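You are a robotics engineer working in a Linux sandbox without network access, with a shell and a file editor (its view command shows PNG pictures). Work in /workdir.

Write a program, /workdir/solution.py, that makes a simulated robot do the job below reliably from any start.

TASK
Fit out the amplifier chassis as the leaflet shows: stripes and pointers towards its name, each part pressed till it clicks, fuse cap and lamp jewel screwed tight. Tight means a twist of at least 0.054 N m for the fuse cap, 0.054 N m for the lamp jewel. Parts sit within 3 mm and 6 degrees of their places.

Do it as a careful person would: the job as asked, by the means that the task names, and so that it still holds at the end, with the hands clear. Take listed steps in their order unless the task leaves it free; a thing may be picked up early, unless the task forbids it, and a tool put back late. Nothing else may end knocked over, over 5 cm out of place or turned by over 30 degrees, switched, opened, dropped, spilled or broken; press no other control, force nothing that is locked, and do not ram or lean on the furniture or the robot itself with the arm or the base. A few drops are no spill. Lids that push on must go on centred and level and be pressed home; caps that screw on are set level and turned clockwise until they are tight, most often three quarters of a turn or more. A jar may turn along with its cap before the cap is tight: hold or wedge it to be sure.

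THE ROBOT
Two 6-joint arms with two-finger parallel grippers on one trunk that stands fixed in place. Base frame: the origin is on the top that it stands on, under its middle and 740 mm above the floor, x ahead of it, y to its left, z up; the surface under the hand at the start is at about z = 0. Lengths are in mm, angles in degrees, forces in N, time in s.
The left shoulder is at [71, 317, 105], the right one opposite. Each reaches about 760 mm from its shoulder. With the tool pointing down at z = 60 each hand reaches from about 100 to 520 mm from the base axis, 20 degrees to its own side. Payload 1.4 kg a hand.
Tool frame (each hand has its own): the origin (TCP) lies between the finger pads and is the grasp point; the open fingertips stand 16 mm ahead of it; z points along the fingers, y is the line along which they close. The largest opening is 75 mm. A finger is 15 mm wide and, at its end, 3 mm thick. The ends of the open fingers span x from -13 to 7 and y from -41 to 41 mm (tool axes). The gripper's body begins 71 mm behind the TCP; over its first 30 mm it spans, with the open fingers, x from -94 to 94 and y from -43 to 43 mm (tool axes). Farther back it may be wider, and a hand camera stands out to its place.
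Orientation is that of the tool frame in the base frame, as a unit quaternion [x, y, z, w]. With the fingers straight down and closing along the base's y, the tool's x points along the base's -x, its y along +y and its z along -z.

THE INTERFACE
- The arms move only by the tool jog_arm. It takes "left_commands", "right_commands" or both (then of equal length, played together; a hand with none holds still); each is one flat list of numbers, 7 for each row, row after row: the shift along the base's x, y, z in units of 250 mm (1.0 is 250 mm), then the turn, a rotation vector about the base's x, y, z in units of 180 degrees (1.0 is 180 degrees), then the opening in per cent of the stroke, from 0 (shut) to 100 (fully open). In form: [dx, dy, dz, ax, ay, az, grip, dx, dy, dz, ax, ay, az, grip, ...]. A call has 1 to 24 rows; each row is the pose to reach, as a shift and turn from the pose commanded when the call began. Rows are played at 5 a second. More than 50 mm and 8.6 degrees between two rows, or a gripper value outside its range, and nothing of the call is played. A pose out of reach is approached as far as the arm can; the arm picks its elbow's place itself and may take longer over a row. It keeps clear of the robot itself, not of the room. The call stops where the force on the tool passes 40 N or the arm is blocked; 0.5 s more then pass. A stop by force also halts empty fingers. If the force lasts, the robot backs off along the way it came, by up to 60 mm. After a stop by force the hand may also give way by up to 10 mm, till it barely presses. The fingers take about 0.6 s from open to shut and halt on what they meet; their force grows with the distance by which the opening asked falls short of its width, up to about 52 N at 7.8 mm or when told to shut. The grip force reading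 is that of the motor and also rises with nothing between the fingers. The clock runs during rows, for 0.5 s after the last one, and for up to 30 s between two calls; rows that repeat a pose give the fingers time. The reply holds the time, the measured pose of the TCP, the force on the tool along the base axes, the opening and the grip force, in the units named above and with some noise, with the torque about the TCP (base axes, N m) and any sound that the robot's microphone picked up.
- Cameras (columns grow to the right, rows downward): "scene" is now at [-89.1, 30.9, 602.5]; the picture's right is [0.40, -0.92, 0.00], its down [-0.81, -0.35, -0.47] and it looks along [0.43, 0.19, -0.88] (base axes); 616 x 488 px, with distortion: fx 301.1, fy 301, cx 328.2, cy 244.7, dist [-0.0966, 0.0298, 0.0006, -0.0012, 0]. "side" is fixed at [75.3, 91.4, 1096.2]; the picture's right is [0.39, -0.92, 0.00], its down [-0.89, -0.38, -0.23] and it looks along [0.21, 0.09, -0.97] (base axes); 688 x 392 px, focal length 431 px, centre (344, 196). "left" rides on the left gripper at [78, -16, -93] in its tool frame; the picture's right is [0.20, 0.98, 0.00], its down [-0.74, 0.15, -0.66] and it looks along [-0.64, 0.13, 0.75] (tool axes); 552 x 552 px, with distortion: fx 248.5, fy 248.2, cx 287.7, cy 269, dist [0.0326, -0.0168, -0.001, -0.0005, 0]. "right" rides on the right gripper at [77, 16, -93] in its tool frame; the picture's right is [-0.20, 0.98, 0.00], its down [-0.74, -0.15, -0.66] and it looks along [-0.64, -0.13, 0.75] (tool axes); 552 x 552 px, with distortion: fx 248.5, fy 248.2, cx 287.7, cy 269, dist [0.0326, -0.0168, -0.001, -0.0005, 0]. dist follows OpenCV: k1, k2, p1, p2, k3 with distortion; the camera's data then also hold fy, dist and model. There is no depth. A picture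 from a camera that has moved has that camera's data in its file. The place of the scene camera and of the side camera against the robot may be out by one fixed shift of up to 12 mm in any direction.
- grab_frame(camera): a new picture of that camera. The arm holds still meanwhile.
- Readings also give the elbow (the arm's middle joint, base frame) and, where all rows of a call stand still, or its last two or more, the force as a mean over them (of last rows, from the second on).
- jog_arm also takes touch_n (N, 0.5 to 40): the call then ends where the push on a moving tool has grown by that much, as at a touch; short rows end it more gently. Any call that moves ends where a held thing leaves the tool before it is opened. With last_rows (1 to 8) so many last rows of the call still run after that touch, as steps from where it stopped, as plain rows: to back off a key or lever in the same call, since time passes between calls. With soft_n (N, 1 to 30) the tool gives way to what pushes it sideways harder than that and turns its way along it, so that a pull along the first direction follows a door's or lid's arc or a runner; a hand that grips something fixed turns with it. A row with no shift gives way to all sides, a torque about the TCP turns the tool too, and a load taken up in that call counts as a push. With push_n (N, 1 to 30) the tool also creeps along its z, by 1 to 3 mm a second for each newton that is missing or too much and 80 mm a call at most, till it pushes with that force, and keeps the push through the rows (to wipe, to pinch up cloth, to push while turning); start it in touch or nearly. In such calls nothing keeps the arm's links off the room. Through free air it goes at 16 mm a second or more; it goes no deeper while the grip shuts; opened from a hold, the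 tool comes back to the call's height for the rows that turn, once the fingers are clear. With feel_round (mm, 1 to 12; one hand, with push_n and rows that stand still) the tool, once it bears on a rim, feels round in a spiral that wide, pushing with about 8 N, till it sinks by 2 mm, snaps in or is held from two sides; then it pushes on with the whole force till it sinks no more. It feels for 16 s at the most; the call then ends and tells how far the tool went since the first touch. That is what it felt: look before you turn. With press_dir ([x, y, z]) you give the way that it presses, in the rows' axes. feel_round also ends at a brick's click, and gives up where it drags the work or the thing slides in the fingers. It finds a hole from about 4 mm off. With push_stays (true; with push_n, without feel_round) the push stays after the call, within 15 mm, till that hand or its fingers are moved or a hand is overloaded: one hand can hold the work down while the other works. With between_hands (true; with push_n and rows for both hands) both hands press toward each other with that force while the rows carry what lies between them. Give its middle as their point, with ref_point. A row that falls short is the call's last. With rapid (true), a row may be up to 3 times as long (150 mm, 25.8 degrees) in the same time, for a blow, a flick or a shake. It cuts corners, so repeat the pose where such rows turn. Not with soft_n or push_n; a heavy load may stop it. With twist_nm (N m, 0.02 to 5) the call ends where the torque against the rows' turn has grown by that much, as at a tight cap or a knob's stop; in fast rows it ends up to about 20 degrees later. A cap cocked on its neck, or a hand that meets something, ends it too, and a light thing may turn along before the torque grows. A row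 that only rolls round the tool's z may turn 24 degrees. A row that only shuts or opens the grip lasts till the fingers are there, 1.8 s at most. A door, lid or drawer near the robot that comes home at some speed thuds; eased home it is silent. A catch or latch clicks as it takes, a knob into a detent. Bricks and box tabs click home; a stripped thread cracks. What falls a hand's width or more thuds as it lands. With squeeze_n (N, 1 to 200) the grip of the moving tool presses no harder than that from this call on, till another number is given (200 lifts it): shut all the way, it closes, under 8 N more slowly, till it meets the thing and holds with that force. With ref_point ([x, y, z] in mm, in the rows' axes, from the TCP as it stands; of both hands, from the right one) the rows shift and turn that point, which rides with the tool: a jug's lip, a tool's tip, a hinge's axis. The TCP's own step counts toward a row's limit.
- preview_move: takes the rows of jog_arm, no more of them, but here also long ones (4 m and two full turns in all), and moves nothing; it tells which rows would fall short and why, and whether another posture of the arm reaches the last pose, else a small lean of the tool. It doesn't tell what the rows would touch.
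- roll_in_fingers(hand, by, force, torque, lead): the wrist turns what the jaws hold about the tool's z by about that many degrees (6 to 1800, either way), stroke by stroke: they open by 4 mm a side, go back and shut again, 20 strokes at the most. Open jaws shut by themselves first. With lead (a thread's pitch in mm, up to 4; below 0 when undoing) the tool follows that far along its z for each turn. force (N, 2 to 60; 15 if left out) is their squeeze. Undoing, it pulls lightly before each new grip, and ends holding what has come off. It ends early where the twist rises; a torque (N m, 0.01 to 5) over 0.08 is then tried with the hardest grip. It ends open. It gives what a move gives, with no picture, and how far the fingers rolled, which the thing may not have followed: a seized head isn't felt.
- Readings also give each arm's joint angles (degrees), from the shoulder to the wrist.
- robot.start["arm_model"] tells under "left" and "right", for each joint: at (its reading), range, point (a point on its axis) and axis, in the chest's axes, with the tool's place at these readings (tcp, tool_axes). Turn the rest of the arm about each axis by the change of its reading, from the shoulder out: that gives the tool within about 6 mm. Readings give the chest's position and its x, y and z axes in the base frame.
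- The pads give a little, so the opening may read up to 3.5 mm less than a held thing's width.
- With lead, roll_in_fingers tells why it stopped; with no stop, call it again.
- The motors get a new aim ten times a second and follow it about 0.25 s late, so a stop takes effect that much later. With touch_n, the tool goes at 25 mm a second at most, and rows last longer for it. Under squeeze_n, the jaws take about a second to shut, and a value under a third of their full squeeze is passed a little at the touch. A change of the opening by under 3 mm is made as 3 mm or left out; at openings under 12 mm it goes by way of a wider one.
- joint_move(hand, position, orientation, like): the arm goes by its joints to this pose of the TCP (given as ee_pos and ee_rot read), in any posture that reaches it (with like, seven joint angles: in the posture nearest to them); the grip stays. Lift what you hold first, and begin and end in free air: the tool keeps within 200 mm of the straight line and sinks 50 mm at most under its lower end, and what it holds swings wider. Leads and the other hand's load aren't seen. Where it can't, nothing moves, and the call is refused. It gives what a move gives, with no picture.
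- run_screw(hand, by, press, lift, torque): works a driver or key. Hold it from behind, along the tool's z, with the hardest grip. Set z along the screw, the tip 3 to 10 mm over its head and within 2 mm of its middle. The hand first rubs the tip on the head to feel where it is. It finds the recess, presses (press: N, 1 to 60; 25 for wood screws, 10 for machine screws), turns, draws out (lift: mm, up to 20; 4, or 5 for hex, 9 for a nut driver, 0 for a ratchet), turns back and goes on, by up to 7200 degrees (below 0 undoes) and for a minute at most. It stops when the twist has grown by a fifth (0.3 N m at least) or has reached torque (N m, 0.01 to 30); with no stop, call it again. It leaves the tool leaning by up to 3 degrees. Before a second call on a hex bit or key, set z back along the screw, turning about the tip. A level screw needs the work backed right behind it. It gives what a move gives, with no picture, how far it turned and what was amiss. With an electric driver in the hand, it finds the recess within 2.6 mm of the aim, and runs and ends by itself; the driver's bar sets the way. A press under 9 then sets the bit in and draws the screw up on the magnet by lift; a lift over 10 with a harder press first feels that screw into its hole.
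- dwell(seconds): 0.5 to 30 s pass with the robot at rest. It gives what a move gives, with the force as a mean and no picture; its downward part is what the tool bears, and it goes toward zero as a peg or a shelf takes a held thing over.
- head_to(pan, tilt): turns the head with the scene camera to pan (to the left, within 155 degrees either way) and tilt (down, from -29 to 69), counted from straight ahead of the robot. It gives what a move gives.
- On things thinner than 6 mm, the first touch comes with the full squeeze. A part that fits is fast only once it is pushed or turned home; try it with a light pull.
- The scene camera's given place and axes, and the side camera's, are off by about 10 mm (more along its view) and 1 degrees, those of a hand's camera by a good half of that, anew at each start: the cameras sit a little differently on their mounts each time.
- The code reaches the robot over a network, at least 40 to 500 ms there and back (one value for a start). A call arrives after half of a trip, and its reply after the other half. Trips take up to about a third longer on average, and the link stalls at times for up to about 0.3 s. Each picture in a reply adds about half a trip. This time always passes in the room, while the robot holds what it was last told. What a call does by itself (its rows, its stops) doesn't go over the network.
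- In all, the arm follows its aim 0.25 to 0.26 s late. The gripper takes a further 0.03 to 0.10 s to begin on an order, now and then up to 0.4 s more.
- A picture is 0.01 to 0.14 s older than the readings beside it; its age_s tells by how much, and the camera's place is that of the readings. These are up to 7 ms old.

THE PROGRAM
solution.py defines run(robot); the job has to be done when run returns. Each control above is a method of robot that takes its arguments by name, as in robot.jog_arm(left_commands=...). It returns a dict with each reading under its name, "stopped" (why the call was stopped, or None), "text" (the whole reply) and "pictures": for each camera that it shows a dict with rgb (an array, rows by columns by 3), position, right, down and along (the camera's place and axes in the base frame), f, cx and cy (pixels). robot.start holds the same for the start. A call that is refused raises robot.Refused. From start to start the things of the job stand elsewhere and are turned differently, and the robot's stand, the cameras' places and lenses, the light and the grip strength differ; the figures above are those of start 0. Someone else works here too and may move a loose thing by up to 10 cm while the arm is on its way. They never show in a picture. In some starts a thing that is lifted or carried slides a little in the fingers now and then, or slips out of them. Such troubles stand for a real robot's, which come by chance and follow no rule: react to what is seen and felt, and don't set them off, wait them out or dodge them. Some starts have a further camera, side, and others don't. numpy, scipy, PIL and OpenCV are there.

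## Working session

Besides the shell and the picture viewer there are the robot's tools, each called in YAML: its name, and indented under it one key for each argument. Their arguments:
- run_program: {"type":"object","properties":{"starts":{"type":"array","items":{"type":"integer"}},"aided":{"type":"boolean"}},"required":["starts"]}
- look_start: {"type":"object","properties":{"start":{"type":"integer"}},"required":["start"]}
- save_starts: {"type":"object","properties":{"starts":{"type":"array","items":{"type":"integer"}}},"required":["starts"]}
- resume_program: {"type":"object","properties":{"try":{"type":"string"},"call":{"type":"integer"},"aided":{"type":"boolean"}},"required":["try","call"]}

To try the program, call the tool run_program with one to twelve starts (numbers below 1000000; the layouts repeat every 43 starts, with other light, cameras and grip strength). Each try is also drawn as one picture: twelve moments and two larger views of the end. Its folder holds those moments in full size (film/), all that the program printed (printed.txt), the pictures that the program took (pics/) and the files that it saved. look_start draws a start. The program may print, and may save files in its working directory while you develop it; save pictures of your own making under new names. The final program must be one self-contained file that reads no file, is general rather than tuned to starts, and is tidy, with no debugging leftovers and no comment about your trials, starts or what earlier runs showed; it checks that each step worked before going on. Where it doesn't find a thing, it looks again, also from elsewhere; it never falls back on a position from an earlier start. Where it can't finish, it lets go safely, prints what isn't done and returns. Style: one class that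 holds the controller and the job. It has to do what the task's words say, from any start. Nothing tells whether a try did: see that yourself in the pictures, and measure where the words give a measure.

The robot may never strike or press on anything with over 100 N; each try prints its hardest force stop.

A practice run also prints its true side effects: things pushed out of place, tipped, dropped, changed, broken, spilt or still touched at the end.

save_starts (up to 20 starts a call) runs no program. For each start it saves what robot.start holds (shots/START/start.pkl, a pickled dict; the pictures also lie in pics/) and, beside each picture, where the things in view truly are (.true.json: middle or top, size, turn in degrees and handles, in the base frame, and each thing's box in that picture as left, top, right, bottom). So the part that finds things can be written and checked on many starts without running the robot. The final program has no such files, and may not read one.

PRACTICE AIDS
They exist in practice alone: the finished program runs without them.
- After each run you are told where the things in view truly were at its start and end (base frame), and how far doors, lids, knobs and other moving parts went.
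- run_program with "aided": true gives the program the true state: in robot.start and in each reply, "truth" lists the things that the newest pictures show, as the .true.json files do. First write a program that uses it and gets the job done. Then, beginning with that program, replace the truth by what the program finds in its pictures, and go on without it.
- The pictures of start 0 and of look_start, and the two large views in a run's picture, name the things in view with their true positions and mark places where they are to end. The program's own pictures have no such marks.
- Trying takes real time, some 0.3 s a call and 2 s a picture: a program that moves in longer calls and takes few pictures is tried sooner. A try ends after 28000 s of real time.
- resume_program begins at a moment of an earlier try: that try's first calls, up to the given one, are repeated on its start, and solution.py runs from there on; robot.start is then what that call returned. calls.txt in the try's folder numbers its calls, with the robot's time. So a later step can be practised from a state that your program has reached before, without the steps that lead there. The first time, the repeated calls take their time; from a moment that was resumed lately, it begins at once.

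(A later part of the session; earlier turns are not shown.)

```bash
cd /workdir; ls; wc -l src/*.py; cat build.py; cat src/a_head.py src/b_const.py
```

```text
__pycache__
build.py
core.py
dev.py
err.py
fing.py
fm.pkl
kin0.py
lab.py
marks.py
mont.py
pics
poses6.pkl
runs
sfm.pkl
sfm.py
shots
solution.py
src
start0
t1.py
tab.py
tab2.py
v
   11 src/a_head.py
   37 src/b_const.py
  192 src/c_math.py
  352 src/d_class.py
  592 total
import glob,sys
src=''.join(open(f).read() for f in sorted(glob.glob('/workdir/src/[a-y]_*.py')))
open('/workdir/core.py','w').write(src)
if len(sys.argv)>1 and sys.argv[1]=='final': open('/workdir/solution.py','w').write(src+open('/workdir/src/z_run.py').read())
"""Fits out the valve amplifier chassis as the leaflet shows."""
from types import SimpleNamespace

import cv2
import numpy as np
from PIL import Image, ImageDraw, ImageFont
from scipy.optimize import least_squares
from scipy.spatial.transform import Rotation

HANDS = {"left": -1, "right": 1}

# ---------------------------------------------------------------- the robot (mm, degrees)

OPEN = 75.0
TCP_OFFSET = (44.0, 0.0, 166.3)
# Calibration of an arm: six joint offsets, the step from the camera's nominal tool frame to the
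# true one, and how far joints 2 to 5 sag for each metre of lever that the hand's weight has.
CALIBRATION_MEAN = np.array([0.0] * 12 + [0.8, 1.8, 6.0, 3.5])
CALIBRATION_SPREAD = np.array([2.0] * 6 + [5.0] * 3 + [0.6] * 3 + [1.0, 1.5, 3.0, 3.0])
# What the calibration leaves unexplained at the TCP, mostly play in the joints.
WOBBLE = np.array([0.6, 0.6, 0.4, 0.2, 0.2, 0.2])
# A fading shake of all joints leaves them in the middle of their friction.
SHAKE = np.outer([0.6, 0.6, -0.5, -0.5, 0.4, 0.4, -0.3, -0.3, 0.2, 0.2, -0.1, -0.1, 0, 0], [1, 1, -1, 1, 1, 1])
# Outline of the finger on the camera's side and of the other one: tool x, depth behind the pad, tool z.
FINGER_OUTLINES = (
    np.array([(-51.1, 2.5, -40.9), (-15.2, 0, -2), (-2.6, 0, 12.2), (7.7, 0, 12), (7.3, 2.9, 13.8),
              (7.6, 7.8, -14.2), (7.4, 25, -54.9)]),
    np.array([(-51.6, 2.4, -40.5), (-15.8, 0, -1), (-3.3, 0, 13), (6.9, 0, 13.1), (7.9, 2.4, 13),
              (7.9, 7.3, -14.2), (7.8, 22.6, -50.8), (6.5, 24.4, -62.8)]))
FINGER_ROOT = np.array([(8, 0, -20), (8, 4, -66), (8, 27, -66), (-60, 3, -60)])

# ---------------------------------------------------------------- the chassis (origin: middle of its top)

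CHASSIS_TOP = 50.0
MARK_PITCH = 0.5
# Pin holes of a socket: radius of their ring, radius of a hole, their angles.
PIN_RINGS = {"octal": (8.73, 1.3, 22.5 + 45 * np.arange(8)), "noval": (5.95, 1.0, 36 * np.arange(-4, 5))}
# Names and sockets that a camera finds its place by: what, where, width, height.
MARKS = (
    ("FILTER", (43.0, 31.27, 0), 30.7, 6.6), ("FILTER", (43.0, -30.7, 0), 30.7, 6.6),
    ("RECT", (-28.92, 107.6, 0), 23.6, 6.3), ("POWER", (-28.83, 40.05, 0), 31.2, 6.2),
    ("POWER", (-28.83, -27.9, 0), 31.2, 6.2), ("FUSE 2A", (-24.85, -83.02, 0), 31.0, 5.6),
    ("PILOT", (-36.9, -128.2, 0), 25.6, 6.4), ("PRE 1", (-91.03, 122.76, 0), 25.8, 6.5),
    ("PRE 2", (-90.87, 70.04, 0), 25.4, 6.5), ("PRE 3", (-90.9, 17.9, 0), 25.0, 6.4),
    ("GAIN", (-90.9, -31.7, 0), 21.2, 6.2), ("TONE", (-90.85, -77.45, 0), 23.8, 6.4),
    ("LEVEL", (-90.87, -123.9, 0), 29.0, 6.6),
    *(("octal", (x, y, 14), 22, 21) for x, y in ((72, 31), (72, -31), (0, 108), (0, 40), (0, -28))),
    *(("noval", (-70, y, 11), 17, 16) for y in (122, 70, 18)))
```

```bash
cd /workdir; cat src/c_math.py; cat dev.py
```

```text
# ---------------------------------------------------------------- poses


def shift(x, y, z):
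    """Pose (4 x 4) that only shifts; the arguments may be arrays."""
    offset = np.stack(np.broadcast_arrays(x, y, z), -1)
    pose = np.tile(np.eye(4), offset.shape[:-1] + (1, 1))
    pose[..., :3, 3] = offset
    return pose


def turn(axis, degrees):
    """Pose that only turns about the axis "x", "y" or "z"."""
    angle = np.radians(degrees)
    i, j = {"x": (1, 2), "y": (2, 0), "z": (0, 1)}[axis]
    pose = np.tile(np.eye(4), np.shape(angle) + (1, 1))
    pose[..., i, i] = pose[..., j, j] = np.cos(angle)
    pose[..., j, i] = np.sin(angle)
    pose[..., i, j] = -np.sin(angle)
    return pose


def to_pose(step):
    """Pose from a shift (mm) and a rotation vector (degrees)."""
    step = np.array(step, float)
    pose = shift(*step[..., :3].T)
    pose[..., :3, :3] = Rotation.from_rotvec(step[..., 3:], degrees=True).as_matrix()
    return pose


def to_step(pose):
    return np.concatenate([pose[..., :3, 3], Rotation.from_matrix(pose[..., :3, :3]).as_rotvec(degrees=True)], -1)


def inverse(pose):
    return np.linalg.inv(pose)


def carry(pose, points):
    """Points (n x 3) carried by one pose or by an array of poses."""
    return np.asarray(points, float) @ np.swapaxes(pose[..., :3, :3], -1, -2) + pose[..., None, :3, 3]


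def unit(vector):
    return vector / np.maximum(np.linalg.norm(vector, axis=-1, keepdims=True), 1e-9)


def wrapped(degrees):
    return (degrees + 180) % 360 - 180


def heading(vector):
    return np.degrees(np.arctan2(vector[..., 1], vector[..., 0]))


# ---------------------------------------------------------------- pictures


def project(view, points):
    """Pixels at which a view shows points of the base frame."""
    local = (np.asarray(points, float) - view.pose[:3, 3]) @ view.pose[:3, :3]
    x, y = np.moveaxis(np.clip(local[..., :2] / np.maximum(local[..., 2:], 1e-3), -1.7, 1.7), -1, 0)
    k1, k2, p1, p2, k3 = view.dist
    r2 = x * x + y * y
    gain = 1 + r2 * (k1 + r2 * (k2 + r2 * k3))
    bent = [x * gain + 2 * p1 * x * y + p2 * (r2 + 2 * x * x), y * gain + p1 * (r2 + 2 * y * y) + 2 * p2 * x * y]
    return np.stack(bent, -1) * view.focal + view.centre


def sample(image, pixels):
    """Values of an image at an array of pixels; zero outside of it."""
    flat = np.asarray(pixels, np.float32).reshape(-1, 2)
    padded = np.zeros((len(flat) // 1024 + 1, 1024, 2), np.float32)
    padded.reshape(-1, 2)[:len(flat)] = flat
    values = cv2.remap(image, padded, None, cv2.INTER_LINEAR)
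    return values.reshape(-1, *image.shape[2:])[:len(flat)].reshape(pixels.shape[:-1] + image.shape[2:])


def pixel_slopes(view, frame, points):
    """How the pixels of points move (n x 2 x 6) as their frame takes a small step."""
    nudged = frame @ to_pose(np.eye(6) * 0.01)
    return np.moveaxis(project(view, carry(nudged, points)) - project(view, carry(frame, points)), 0, -1) / 0.01


def level_grid(centre, half_x, half_y, pitch):
    """Level grid of points, laid out as seen from the front: rows run towards -x, columns towards -y."""
    x, y = (np.arange(round(h / pitch), -round(h / pitch) - 1, -1) * pitch for h in (half_x, half_y))
    return np.stack(np.broadcast_arrays(x[:, None], y[None, :], 0.0), -1) + centre


def peak_offset(before, at, after):
    """Where a parabola through three values peaks, in steps from the middle one."""
    return np.clip((after - before) / np.maximum(2 * (2 * at - before - after), 1e-9), -0.5, 0.5)


def search(score, spread, rounds=5, samples=1500):
    """Cross-entropy search round zero for the step with the highest score."""
    rng = np.random.default_rng(0)
    steps = rng.normal(size=(samples, len(spread))) * spread
    steps[0] = 0
    for _ in range(rounds):
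        elite = steps[np.argsort(-score(steps))[:samples // 40]]
        steps = elite[rng.integers(len(elite), size=samples) * rng.integers(2, size=samples)]
        steps = steps + rng.normal(size=(samples, len(elite))) @ (elite - elite.mean(0)) * 0.7 / np.sqrt(len(elite))
        steps[:len(elite)] = elite
    return steps[np.argmax(score(steps))]


def mark_picture(name, width, height):
    """What a name or a socket of the chassis looks like from above, and the mask of what counts."""
    fine = MARK_PITCH / 8
    grid = level_grid(0, height / 2 + 1.5, width / 2 + 1, MARK_PITCH)
    rows, columns = grid.shape[:2]
    canvas = np.zeros((rows * 8, columns * 8), np.float32)
    mask = np.ones((rows, columns), np.float32)
    if name in PIN_RINGS:
        radius, hole, angles = PIN_RINGS[name]
        for angle in np.radians(angles):
            spot = np.array(canvas.shape[::-1]) / 2 - 0.5 - radius / fine * np.array([np.sin(angle), np.cos(angle)])
            cv2.circle(canvas, np.round(spot * 16).astype(int), round(hole / fine * 16), -1, -1, shift=4)
        mask *= np.abs(np.linalg.norm(grid, axis=-1) - radius - 0.5) < 2.8
    else:
        sheet = Image.new("L", (700, 140))
        ImageDraw.Draw(sheet).text((20, 10), name, 255, ImageFont.load_default(90), stroke_width=4)
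        size = (2 * round(width / fine / 2), 2 * round(height / fine / 2))
        top, left = (canvas.shape[0] - size[1]) // 2, (canvas.shape[1] - size[0]) // 2
        canvas[top:top + size[1], left:left + size[0]] = np.array(sheet.crop(sheet.getbbox()).resize(size)) / 255
    return cv2.GaussianBlur(cv2.resize(canvas, (columns, rows), interpolation=cv2.INTER_AREA), (0, 0), 1.0), mask


def edge_candidates(view, pixels, normals, signs, reach):
    """The four clearest edges along each normal: their offsets (px) and weights.

    A sign of 1 asks for an edge that is brighter along the normal, -1 for a darker one, 0 for either."""
    steps = np.arange(-reach - 0.5, reach + 0.6, 0.5)
    spots = pixels[:, None] + normals[:, None] * steps[:, None]
    along = normals[:, None, ::-1] * [1, -1]
    gx, gy = (sum(sample(g, spots + k * along) for k in (-1, 0, 1)) / 3 for g in view.gradients)
    across = gx * normals[:, None, :1] + gy * normals[:, None, 1:]
    strength = np.linalg.norm(across, axis=-1)
    aligned = strength ** 2 / ((gx ** 2 + gy ** 2).sum(-1) + 1e-6)
    weight = aligned ** 3 * strength ** 2 / (strength ** 2 + 4.0 ** 2) * (across.sum(-1) * signs[:, None] >= 0)
    before, at, after = strength[:, :-2], strength[:, 1:-1], strength[:, 2:]
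    weight = weight[:, 1:-1] * (at > before) * (at >= after)
    offset = steps[1:-1] + 0.5 * peak_offset(before, at, after)
    best = np.argsort(-weight, axis=1)[:, :4]
    return np.take_along_axis(offset, best, 1), np.take_along_axis(weight, best, 1)


def fit_outline(outlines, spread, reaches=(12, 5, 2.5), mean=None):
    """Fits the step of a rigid thing's frame that lays its outline on the edges of one or more views.

    outlines(step) gives (view, frame, points, tangents, signs) for each view. Returns the step,
    the information that the edges give on it and the share of the outline that lies on an edge."""
    spread = np.maximum(spread, 1e-3)
    mean = np.zeros(6) if mean is None else mean
    step, information, support = np.zeros(6), np.zeros((6, 6)), 0.0
    for reach in reaches:
        found = []
        for view, frame, points, tangents, signs in outlines(step):
            if len(points):
                pixels = project(view, carry(frame, points))
                normals = unit(project(view, carry(frame, points + 0.1 * tangents)) - pixels)[:, ::-1] * [1, -1]
                slopes = np.einsum("ni,nij->nj", normals, pixel_slopes(view, frame, points))
                found.append((slopes, *edge_candidates(view, pixels, normals, signs, reach)))
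        if not found:
            return step, np.zeros((6, 6)), 0.0
        slopes, offsets, weights = (np.concatenate(column) for column in zip(*found))
        move = np.zeros(6)
        if reach > 3:
            lags = np.arange(-reach - 3, reach + 3.1, 0.25)
            table = (weights[..., None] * np.exp(-0.5 * ((lags - offsets[..., None]) / (0.4 + reach / 12)) ** 2)).max(1)

            def score(moves):
                index = np.clip(np.round((moves @ slopes.T - lags[0]) * 4).astype(int), 0, len(lags) - 1)
                prior = (((step + moves - mean) / spread) ** 2).sum(1)
                return table[np.arange(len(table)), index].sum(1) - 0.004 * len(table) * prior

            pixel_gain = np.sqrt((slopes ** 2).mean(0)) + 1e-9
            move = search(score, np.minimum(spread, 0.6 * reach / pixel_gain))
        for sigma in (1.0, 0.8, 0.6, 0.5, 0.5):
            gaps = offsets - (slopes @ move)[:, None]
            pull = weights * np.exp(-0.5 * (gaps / sigma) ** 2)
            support = pull.max(1).mean()
            pull = pull / (pull.sum(1, keepdims=True) + 0.15)
            information = slopes.T * pull.sum(1) @ slopes
            move = move + np.linalg.solve(information + np.diag(spread ** -2.0),
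                                          slopes.T @ (pull * gaps).sum(1) - (step + move - mean) / spread ** 2)
        step = to_step(to_pose(step) @ to_pose(move))
    return step, information, support

"""development helpers (not part of the solution)"""
import numpy as np, pickle, json, os, cv2
from scipy.spatial.transform import Rotation as Rot
np.set_printoptions(precision=2,suppress=True,linewidth=170)
SG={'left':-1,'right':1}
BASE={'left':np.array([60,300,105.]),'right':np.array([60,-300,105.])}
LO=np.array([-148,-88,2,-88,2,-118.]);HI=np.array([173,118,175,88,178,118.])
def Rx(a): return Rot.from_euler('x',a,degrees=True).as_matrix()
def Ry(a): return Rot.from_euler('y',a,degrees=True).as_matrix()
def Rz(a): return Rot.from_euler('z',a,degrees=True).as_matrix()
def fk(h,q):
    s=SG[h];A=Rz(s*q[0]);S=BASE[h]+A@[20,0,0]
    E=S+A@Ry(q[1])@[0,0,264];J=E+A@Ry(q[1]+q[2])@[-60,0,245]
    B=A@Ry(q[1]+q[2]+q[3]);W=J+B@[0,0,74]
    R=B@Rx(s*(q[4]-90))@Rz(s*q[5])
    return W+R@[44,0,166.3],R
def ik(h,p,R):
    s=SG[h];W=p-R@[44,0,166.3]-BASE[h]
    a=np.degrees(np.arctan2(W[1],W[0]));M=Rz(-a)@R
    b=np.degrees(np.arcsin(-M[1,2]));t=np.degrees(np.arctan2(M[0,2],M[2,2]))%360
    c=np.degrees(np.arctan2(M[1,0],M[1,1]))
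    u=np.hypot(W[0],W[1])-20-74*np.sin(np.radians(t));w=W[2]-74*np.cos(np.radians(t))
    L=np.hypot(60,245);d2=u*u+w*w;cs=(d2-264**2-L*L)/(2*264*L)
    if abs(cs)>1: return None
    e=np.arccos(cs);q2=np.degrees(np.arctan2(u,w)-np.arctan2(L*np.sin(e),264+L*cs))
    q3=np.degrees(e+np.arctan2(60,245))
    return np.array([s*a,q2,q3,t-q2-q3,90+s*b,s*c])
def ok(h,p,R,m=2):
    q=ik(h,np.array(p,float),R)
    return q is not None and (q>LO+m).all() and (q<HI-m).all()
def ori(yaw=0,pitch=0,roll=0,side=0):
    return Rz(yaw)@Ry(180-pitch)@Rx(side)@Rz(roll)
class Dev:
    def __init__(s,robot):
        s.rb=robot;s.r=robot.start;s.log=[];s.grip={'left':100,'right':100};s.n=0
        s.cmd={h:s.pose(h) for h in SG}
    def pose(s,h):
        return np.array(s.r[h+'_ee_pos'],float),fk(h,s.q(h))[1]
    def q(s,h): return np.delete(np.array(s.r[h+'_joint angles'],float),2)
    def rows(s,h,rows,**kw):
        flat=[]
        for d,w,g in rows: flat+=[*(np.array(d)/250),*(np.array(w)/np.pi),g]
        s.r=s.rb.jog_arm(**{h+'_commands':[float(x) for x in flat]},**kw)
        s.log.append(('jog',h,rows,kw,{k:v for k,v in s.r.items() if k!='pictures'}))
        return s.r
    def shift(s,h,d,w=(0,0,0),step=25,hold=0,**kw):
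        d=np.array(d,float);w=np.array(w,float)
        n=max(1,int(np.ceil(max(np.linalg.norm(d)/step,np.degrees(np.linalg.norm(w))/7))))
        k=0
        while k<n:
            m=min(22,n-k)
            r=s.rows(h,[(d*i/n,w*i/n,s.grip[h]) for i in list(range(1,m+1))+[m]*hold],**kw);k+=m
            if r['stopped']: print('STOP',r['stopped']);break
        return r
    def go(s,h,p,R,fine=0,**kw):
        for i in range(1+fine):
            p0,R0=s.pose(h)
            r=s.shift(h,np.array(p)-p0,Rot.from_matrix(R@R0.T).as_rotvec(),**kw)
        return r
    def jm(s,h,p,R):
        try: s.r=s.rb.joint_move(hand=h,position=[float(x) for x in p],orientation=[float(x) for x in Rot.from_matrix(R).as_quat()]);return True
        except s.rb.Refused as e: print('refused',h,p,e);return False
    def open(s,h,mm,**kw):
        s.grip[h]=mm/0.75
        return s.rows(h,[((0,0,0),(0,0,0),s.grip[h])]*2,**kw)
    def pic(s,cam,tag=''):
        r=s.rb.grab_frame(camera=cam);p=r['pictures'][cam]
        s.log.append(('pic',cam,tag,p,{k:v for k,v in s.r.items() if k!='pictures'},r.get('truth')))
        return p
    def save(s): pickle.dump(s.log,open('log.pkl','wb'))
def pics(run):
    import glob
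    d=glob.glob(f'/workdir/runs/{run:03d}_*')[0]
    return [e for e in pickle.load(open(d+'/log.pkl','rb')) if e[0]=='pic']
class Cam:
    def __init__(s,p,R=None,t=None):
        s.p=p;s.rgb=p['rgb'];s.R=np.array([p['right'],p['down'],p['along']],float).T if R is None else R
        if R is None:
            u,_,vt=np.linalg.svd(s.R);s.R=u@vt
        s.t=np.array(p['position'],float) if t is None else t
        s.f=np.array([p['f'],p.get('fy',p['f'])]);s.c=np.array([p['cx'],p['cy']]);s.d=np.array(p.get('dist',[0]*5),float)
        s.K=np.array([[s.f[0],0,s.c[0]],[0,s.f[1],s.c[1]],[0,0,1]])
    def proj(s,X):
        Y=(np.asarray(X,float)-s.t)@s.R;z=np.maximum(Y[...,2],1e-3);x=np.clip(Y[...,0]/z,-1.7,1.7);y=np.clip(Y[...,1]/z,-1.7,1.7)
        r2=x*x+y*y;k1,k2,p1,p2,k3=s.d;g=1+r2*(k1+r2*(k2+r2*k3))
        return np.stack([x*g+2*p1*x*y+p2*(r2+2*x*x),y*g+p1*(r2+2*y*y)+2*p2*x*y],-1)*s.f+s.c
    def ray(s,uv):
        n=cv2.undistortPointsIter(np.array(uv,float).reshape(-1,1,2),s.K,s.d,None,None,(3,20,1e-9)).reshape(-1,2)
        d=np.c_[n,np.ones(len(n))]@s.R.T;return d/np.linalg.norm(d,axis=1)[:,None]
    def plane(s,uv,z):
        d=s.ray(uv);return s.t+d*((z-s.t[2])/d[:,2])[:,None]
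    def ortho(s,x0,x1,y0,y1,z,res=0.5,img=None):
        """picture rows: x from x1 down to x0; columns: y from y1 to y0"""
        X,Y=np.meshgrid(np.arange(x1,x0,-res),np.arange(y1,y0,-res),indexing='ij')
        uv=s.proj(np.stack([X,Y,X*0+z],-1)).astype(np.float32)
        return cv2.remap(s.rgb if img is None else img,uv[...,0],uv[...,1],cv2.INTER_CUBIC)
def fingermask(rgb_list):
    a=np.array([cv2.cvtColor(r,cv2.COLOR_RGB2GRAY) for r in rgb_list]);m=(np.percentile(a,85,axis=0)<75).astype(np.uint8)
    return m
HE={'left':(np.array([78.1,-16.2,-93.4]),Rot.from_euler('xyz',[-41.08,0,78.3],degrees=True).as_matrix()),'right':(np.array([77.6,16.1,-93.8]),Rot.from_euler('xyz',[-41.08,0,101.7],degrees=True).as_matrix())}
def tri(os,ds):
    A=sum(np.eye(3)-np.outer(d,d) for d in ds);b=sum((np.eye(3)-np.outer(d,d))@o for o,d in zip(os,ds));X=np.linalg.solve(A,b)
    return X,max(np.linalg.norm(np.cross(X-o,d)) for o,d in zip(os,ds))
```

```bash
cd /workdir; cat src/d_class.py
```

```text
class AmplifierFitter:
    """The controller of both arms and the job that they do."""

    def __init__(self, robot):
        self.robot = robot
        self.reply = robot.start
        self.base, self.limits, self.mount = {}, {}, {}
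        for hand in HANDS:
            model = robot.start["arm_model"][hand]
            self.base[hand] = np.add(robot.start["chest position"], [*model["point"][0][:2], model["point"][1][2]])
            self.limits[hand] = np.delete(model["range"], 2, 0).T
        self.read = {hand: self.read_pose(hand) for hand in HANDS}
        self.aim = dict(self.read)
        self.opening = dict.fromkeys(HANDS, OPEN)
        self.calibration = {hand: CALIBRATION_MEAN.copy() for hand in HANDS}
        self.finger_fix = {}
        self.fixes = []
        self.chassis = None
        self.mark_pictures = [mark_picture(name, width, height) for name, _, width, height in MARKS]
        self.parts = []
        self.held = dict.fromkeys(HANDS)

    # ------------------------------------------------------------ kinematics

    def links(self, hand, joints):
        """Frames of shoulder, elbow, wrist pitch, wrist yaw and tool for joint angles (... x 6)."""
        side = HANDS[hand]
        q = np.moveaxis(joints, -1, 0)
        shoulder = shift(*self.base[hand]) @ turn("z", side * q[0]) @ shift(20, 0, 0) @ turn("y", q[1])
        elbow = shoulder @ shift(0, 0, 264) @ turn("y", q[2])
        pitch = elbow @ shift(-60, 0, 245) @ turn("y", q[3])
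        yaw = pitch @ shift(0, 0, 74) @ turn("x", side * (q[4] - 90))
        return shoulder, elbow, pitch, yaw, yaw @ turn("z", side * q[5]) @ shift(*TCP_OFFSET)

    def solve(self, hand, tool):
        """Joint angles at which an ideal arm has this tool pose; NaN where it is too far away."""
        side = HANDS[hand]
        wrist = tool[..., :3, 3] - tool[..., :3, :3] @ TCP_OFFSET - self.base[hand]
        swing = heading(wrist)
        local = turn("z", -swing) @ tool
        pitch = np.arctan2(local[..., 0, 2], local[..., 2, 2]) % (2 * np.pi)
        out = np.hypot(wrist[..., 0], wrist[..., 1]) - 20 - 74 * np.sin(pitch)
        up = wrist[..., 2] - 74 * np.cos(pitch)
        forearm = np.hypot(60, 245)
        cosine = (out ** 2 + up ** 2 - 264 ** 2 - forearm ** 2) / (2 * 264 * forearm)
        bend = np.arccos(np.where(np.abs(cosine) < 1, cosine, np.nan))
        shoulder = np.arctan2(out, up) - np.arctan2(forearm * np.sin(bend), 264 + forearm * cosine)
        elbow = bend + np.arctan2(60, 245)
        yaw = np.pi / 2 - side * np.arcsin(np.clip(local[..., 1, 2], -1, 1))
        roll = side * np.arctan2(local[..., 1, 0], local[..., 1, 1])
        return np.degrees(np.stack([side * np.radians(swing), shoulder, elbow, pitch - shoulder - elbow, yaw, roll], -1))

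    def joint_errors(self, hand, joints, calibration):
        """By how much the joints truly stand beyond what they read."""
        shoulder, elbow, pitch, yaw, tool = self.links(hand, joints)
        weight = carry(tool, [(-44, 0, -86)])[..., 0, :]
        errors = np.zeros(joints.shape) + calibration[:6]
        for k, (frame, axis) in enumerate(((shoulder, 1), (elbow, 1), (pitch, 1), (yaw, 0))):
            lever = (np.cross(weight - frame[..., :3, 3], [0, 0, -1e-3]) * frame[..., :3, axis]).sum(-1)
            errors[..., k + 1] += calibration[12 + k] * lever * (HANDS[hand] if axis == 0 else 1)
        return errors

    def true_tool(self, hand, joints, calibration=None):
        calibration = self.calibration[hand] if calibration is None else calibration
        return self.links(hand, joints + self.joint_errors(hand, joints, calibration))[-1]

    def joints_for(self, hand, tool):
        """Joint readings at which the tool truly has this pose."""
        ideal = self.solve(hand, tool)
        joints = ideal - self.calibration[hand][:6]
        for _ in range(2):
            joints = ideal - self.joint_errors(hand, joints, self.calibration[hand])
        return joints

    def joint_room(self, hand, joints):
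        """Degrees to the nearest end of a joint; a nearly straight elbow counts as one."""
        low, high = self.limits[hand]
        room = np.minimum(np.minimum(joints - low, high - joints).min(-1), (joints[..., 2] - 30) / 2)
        return np.nan_to_num(room, nan=-99.0)

    def joints(self, hand):
        return self.solve(hand, self.read[hand])

    def tool(self, hand):
        return self.true_tool(hand, self.joints(hand))

    def camera_mount(self, hand, calibration=None):
        calibration = self.calibration[hand] if calibration is None else calibration
        return inverse(to_pose(calibration[6:12])) @ self.mount[hand]

    # ------------------------------------------------------------ moving

    def read_pose(self, hand):
        pose = self.links(hand, np.delete(self.reply[hand + "_joint angles"], 2))[-1]
        pose[:3, 3] = self.reply[hand + "_ee_pos"]
        return pose

    def take_reply(self, reply):
        self.reply = reply
        self.read = {hand: self.read_pose(hand) for hand in HANDS}
        return reply

    def play(self, hand, joints, **options):
        """Plays rows of joint readings. Returns why the arm stopped early, or None."""
        poses = self.links(hand, np.array(joints))[-1]
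        for first in range(0, len(poses), 24):
            rows, aim = poses[first:first + 24], self.aim[hand]
            turns = Rotation.from_matrix(rows[:, :3, :3] @ aim[:3, :3].T).as_rotvec() / np.pi
            grip = np.full((len(rows), 1), 100 * self.opening[hand] / OPEN)
            commands = np.hstack([(rows[:, :3, 3] - aim[:3, 3]) / 250, turns, grip]).ravel().tolist()
            reply = self.take_reply(self.robot.jog_arm(**{hand + "_commands": commands}, **options))
            lost = reply["stopped"] or "push_n" in options
            self.aim[hand] = self.read[hand] if lost else rows[-1]
            if reply["stopped"]:
                return reply["stopped"]
        return None

    def aimed_joints(self, hand):
        """The joint angles that the arm is told to hold; those it reads if the two have drifted apart."""
        gap = to_step(inverse(self.aim[hand]) @ self.read[hand])
        if np.linalg.norm(gap[:3]) > 4 or np.linalg.norm(gap[3:]) > 2:
            self.aim[hand] = self.read[hand]
        return self.solve(hand, self.aim[hand])

    def spaced(self, hand, path, stride):
        """Rows along a path of joint angles that are at most a stride (mm) and 7 degrees apart and ease in and out."""
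        fine = np.concatenate([np.linspace(a, b, 40, endpoint=False) for a, b in zip(path, path[1:])] + [path[-1:]])
        poses = self.links(hand, fine)[-1]
        steps = to_step(inverse(poses[:-1]) @ poses[1:])
        cost = np.maximum(np.linalg.norm(steps[:, :3], axis=1) / stride, np.linalg.norm(steps[:, 3:], axis=1) / 7)
        cost = np.concatenate([[0], np.cumsum(cost + 1e-9)])
        ease = np.minimum(1, np.minimum(np.arange(1, 200), 3) / 3)
        count = int(np.ceil(cost[-1])) + 2
        pace = np.minimum(ease[:count], ease[:count][::-1]) if count < 200 else np.ones(count)
        marks = np.cumsum(pace) / pace.sum() * cost[-1]
        return np.stack([np.interp(marks, cost, column) for column in fine.T], 1)

    def straight(self, hand, start, goal):
        """Joint readings along the straight line between two true tool poses."""
        step = to_step(inverse(start) @ goal)
        return self.joints_for(hand, start @ to_pose(np.linspace(0, 1, 7)[:, None] * step))

    def follow(self, hand, path, stride=30, **options):
        path = np.vstack([self.aimed_joints(hand), path])
        rows = self.spaced(hand, path, stride)
        return self.play(hand, [*rows, rows[-1]], **options)

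    def glide(self, hand, goal, stride=15, **options):
        """Moves the tool straight to a true pose."""
        start = self.true_tool(hand, self.aimed_joints(hand))
        return self.follow(hand, self.straight(hand, start, goal)[1:], stride, **options)

    def settle(self, hand, goal, tolerance=0.45, tries=3):
        """Brings the tool exactly to a true pose close by, shaking off the joints' friction."""
        joints = self.joints_for(hand, goal)
        for _ in range(tries):
            stopped = self.play(hand, joints + SHAKE)
            if stopped:
                return stopped
            miss = np.linalg.norm((self.read[hand] - self.aim[hand])[:3, 3])
            gap = to_step(inverse(self.aim[hand]) @ self.read[hand])
            self.aim[hand] = self.aim[hand] @ to_pose(gap * (1 if miss > 1 else 0.6))
            if miss < tolerance:
                break
        return None

    def set_opening(self, hand, opening, **options):
        self.opening[hand] = float(np.clip(opening, 0, OPEN))
        self.play(hand, [self.solve(hand, self.aim[hand])] * 3, **options)
        return self.reply[hand + "_opening"]

    # ------------------------------------------------------------ seeing

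    def make_view(self, picture):
        axes = Rotation.from_matrix(np.array([picture["right"], picture["down"], picture["along"]]).T)
        pose = shift(*picture["position"])
        pose[:3, :3] = axes.as_matrix()
        rgb = np.asarray(picture["rgb"], np.float32)
        smooth = cv2.GaussianBlur(rgb, (0, 0), 0.7)
        return SimpleNamespace(
            pose=pose, rgb=rgb, grey=rgb.mean(2), free=np.ones(rgb.shape[:2], np.float32), marks=0,
            gradients=[cv2.Sobel(smooth, -1, 1 - k, k, scale=1 / 8) for k in (0, 1)],
            focal=np.array([picture["f"], picture.get("fy", picture["f"])]),
            centre=np.array([picture["cx"], picture["cy"]]), dist=picture.get("dist", np.zeros(5)))

    def grab(self, camera):
        return self.make_view(self.robot.grab_frame(camera=camera)["pictures"][camera])

    def hand_view(self, hand):
        """A picture from a hand's camera, placed by the arm's readings and calibration."""
        view = self.grab(hand)
        self.mount.setdefault(hand, inverse(self.read[hand]) @ view.pose)
        self.read[hand] = view.pose @ inverse(self.mount[hand])
        view.hand, view.joints, view.opening = hand, self.joints(hand), self.reply[hand + "_opening"]
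        self.place_view(view)
        return view

    def place_view(self, view):
        view.tool = self.true_tool(view.hand, view.joints)
        view.pose = view.tool @ self.camera_mount(view.hand)
        self.mask_gripper(view)

    def finger_lines(self, hand, opening):
        for outline, side in zip(FINGER_OUTLINES, (HANDS[hand], -HANDS[hand])):
            yield side, (outline + [0, opening / 2, 0]) * [1, side, 1]

    def mask_gripper(self, view):
        """Marks the pixels that the gripper leaves free."""
        view.free[:] = 1
        for side, line in self.finger_lines(view.hand, view.opening):
            root = (FINGER_ROOT + [0, view.opening / 2, 0]) * [1, side, 1]
            for corners in (line[1:6], np.vstack([line[:2], line[5:], root])):
                pixels = np.round(project(view, carry(view.tool, corners))).astype(np.int32)
                cv2.fillConvexPoly(view.free, cv2.convexHull(pixels), 0)
        body = [(x, y, z) for x in (10, -60) for y in (-65, 65) for z in (-66, -130)]
        cv2.fillConvexPoly(view.free, cv2.convexHull(np.round(project(view, carry(view.tool, body))).astype(np.int32)), 0)
        view.free = cv2.erode(view.free, np.ones((5, 5)), borderValue=0)

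    def fit_fingers(self, hand, views):
        """Finds from the open fingers' outline how the camera truly sits on the hand."""
        points, tangents = [], []
        for side, line in self.finger_lines(hand, views[0].opening):
            for a, b in zip(line, line[1:]):
                count = max(3, int(np.linalg.norm(b - a) / 2))
                points += list(a + (b - a) * (np.arange(count)[:, None] + 0.5) / count)
                tangents += [unit(b - a) * side] * count
        points, tangents = np.array(points), np.array(tangents)
        nominal = inverse(self.mount[hand])
        step, information, support = fit_outline(
            lambda step: [(view, view.pose @ nominal @ to_pose(step), points, tangents, np.ones(len(points)))
                          for view in views], CALIBRATION_SPREAD[6:12], (30, 12, 4, 2.5))
        if support > 0.45:
            self.finger_fix[hand] = step, np.linalg.cholesky(information / len(views) + 1e-6 * np.eye(6)).T
        return support

    def mark_scores(self, view, reach):
        """For each mark in sight: its place and how well the picture matches it at shifts of up to a reach."""
        for (_, place, width, height), (picture, mask) in zip(MARKS, self.mark_pictures):
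            area = carry(self.chassis, level_grid(place, height / 2 + 1.5, width / 2 + 1, 3).reshape(-1, 3))
            if not self.in_sight(view, area).all():
                continue
            half_x, half_y = (np.array(picture.shape) // 2 + round(reach / MARK_PITCH)) * MARK_PITCH
            patch = sample(view.grey, project(view, carry(self.chassis, level_grid(place, half_x, half_y, MARK_PITCH))))
            scores = cv2.matchTemplate(patch, picture, cv2.TM_CCOEFF_NORMED, mask=mask)
            yield np.array(place, float), np.nan_to_num(scores, posinf=0, neginf=0).clip(-1, 1)

    def in_sight(self, view, points):
        return sample(view.free, project(view, points)) > 0.99

    def sight_chassis(self, view, spread):
        """Turns and shifts a view roughly to where it must be to show the marks as it does."""
        reach = 3 * spread[0] + 12 * spread[3]
        found = list(self.mark_scores(view, reach))
        if len(found) < 4:
            return
        places = np.array([place for place, _ in found])
        tables = [cv2.GaussianBlur(cv2.dilate(scores.clip(0.3) ** 2, np.ones((5, 5))), (0, 0), 2) for _, scores in found]
        eye = inverse(self.chassis) @ view.pose

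        def score(steps):
            rays = carry(eye @ inverse(to_pose(steps)) @ inverse(eye), places) - eye[:3, 3]
            gaps = eye[:3, 3] + rays * ((places[:, 2] - eye[2, 3]) / rays[..., 2])[..., None] - places
            cells = (reach - gaps[..., 1::-1]) / MARK_PITCH
            return sum(sample(table, cells[:, k]) for k, table in enumerate(tables))

        view.pose = view.pose @ to_pose(search(score, spread, 8, 12000))
        view.tool = view.pose @ inverse(self.camera_mount(view.hand))

    def fix_view(self, view, spread=WOBBLE, reach=3.0):
        """Places a view exactly by the chassis' marks. Returns the information that they give on the tool's pose."""
        places, pixels = [], []
        for place, scores in self.mark_scores(view, reach):
            row, column = np.unravel_index(scores.argmax(), scores.shape)
            if scores[row, column] > 0.7 and 0 < row < len(scores) - 1 and 0 < column < len(scores) - 1:
                cell = np.array([row + peak_offset(*scores[row - 1:row + 2, column]),
                                 column + peak_offset(*scores[row, column - 1:column + 2])])
                places.append(place)
                pixels.append(project(view, carry(self.chassis, [place + [*(reach - cell * MARK_PITCH), 0]]))[0])
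        view.marks = 0
        if not places:
            return None
        points, start, mount = carry(self.chassis, places), view.tool, self.camera_mount(view.hand)

        def misses(step):
            view.tool = start @ to_pose(step)
            view.pose = view.tool @ mount
            return (project(view, points) - pixels).ravel() / 0.15

        step, weights = np.zeros(6), np.ones(2 * len(points))
        for scale in (30, 10, 4, 2, 2):
            gaps = misses(step)
            slopes = np.array([misses(step + 0.01 * e) - gaps for e in np.eye(6)]).T / 0.01
            weights = np.repeat(1 / (1 + (gaps.reshape(-1, 2) ** 2).sum(1) / scale ** 2), 2)
            information = slopes.T * weights @ slopes
            step -= np.linalg.solve(information + np.diag(spread ** -2.0), slopes.T @ (weights * gaps) + step / spread ** 2)
        view.marks = int((np.linalg.norm(misses(step).reshape(-1, 2), axis=1) < 4).sum())
        return information

    def note_fix(self, view, information):
        covariance = np.linalg.inv(information + 1e-4 * np.eye(6)) + np.diag(WOBBLE ** 2)
        self.fixes.append((view.hand, view.joints, inverse(self.chassis) @ view.pose,
                           np.linalg.cholesky(np.linalg.inv(covariance)).T))

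    def calibrate(self):
        """Fits both arms' errors and the chassis' place to all the views that were placed by its marks."""
        start = np.array([*self.chassis[:2, 3], heading(self.chassis[:2, 0])])

        def misses(x):
            self.chassis = shift(x[0], x[1], CHASSIS_TOP) @ turn("z", x[2])
            rows = [(x[:3] - start) / [20, 20, 3]]
            for hand, calibration in zip(HANDS, x[3:].reshape(2, -1)):
                self.calibration[hand] = calibration.copy()
                rows.append((calibration - CALIBRATION_MEAN) / CALIBRATION_SPREAD)
                if hand in self.finger_fix:
                    step, root = self.finger_fix[hand]
                    rows.append(root @ (calibration[6:12] - step))
                fixes = [fix[1:] for fix in self.fixes if fix[0] == hand]
                if fixes:
                    joints, seen, roots = map(np.array, zip(*fixes))
                    tools = self.chassis @ seen @ inverse(self.camera_mount(hand))
                    gaps = to_step(inverse(self.true_tool(hand, joints)) @ tools)
                    rows.append(np.einsum("nij,nj->ni", roots, gaps).ravel())
            return np.concatenate(rows)

        guess = np.concatenate([start, *self.calibration.values()])
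        return misses(least_squares(misses, guess, loss="soft_l1", f_scale=2.0, max_nfev=20).x)

    def find_chassis(self, view):
        """The chassis' rough pose in a picture of the scene camera, and how well it matches."""
        pitch = 3.0
        lifted = CHASSIS_TOP + 8
        grid = level_grid((330, 0, lifted), 330, 720, pitch)
        ground = sample(view.rgb, project(view, grid)).min(2)
        ground = np.log(ground + 20) - cv2.GaussianBlur(np.log(ground + 20), (0, 0), 8)
        plan = level_grid(0, 114, 150, pitch)
        best = (-1, None)
        for yaw in range(-44, 45, 2):
            local = carry(turn("z", -yaw), plan)
            drawn = np.zeros(plan.shape[:2], np.float32)
            for name, place, width, height in MARKS:
                gap = local[..., :2] - place[:2]
                if name in PIN_RINGS:
                    drawn += np.linalg.norm(gap, axis=-1) < width * 0.8
                else:
                    drawn += 0.4 * (np.abs(gap) < (height / 2, width / 2)).all(-1)
            drawn = cv2.GaussianBlur(drawn, (0, 0), 1) - cv2.GaussianBlur(drawn, (0, 0), 8)
            _, score, _, (column, row) = cv2.minMaxLoc(cv2.matchTemplate(ground, drawn, cv2.TM_CCOEFF_NORMED))
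            if score > best[0]:
                x, y, _ = grid[row + len(plan) // 2, column + plan.shape[1] // 2]
                best = (score, shift(x, y, CHASSIS_TOP) @ turn("z", yaw))
        return best
```

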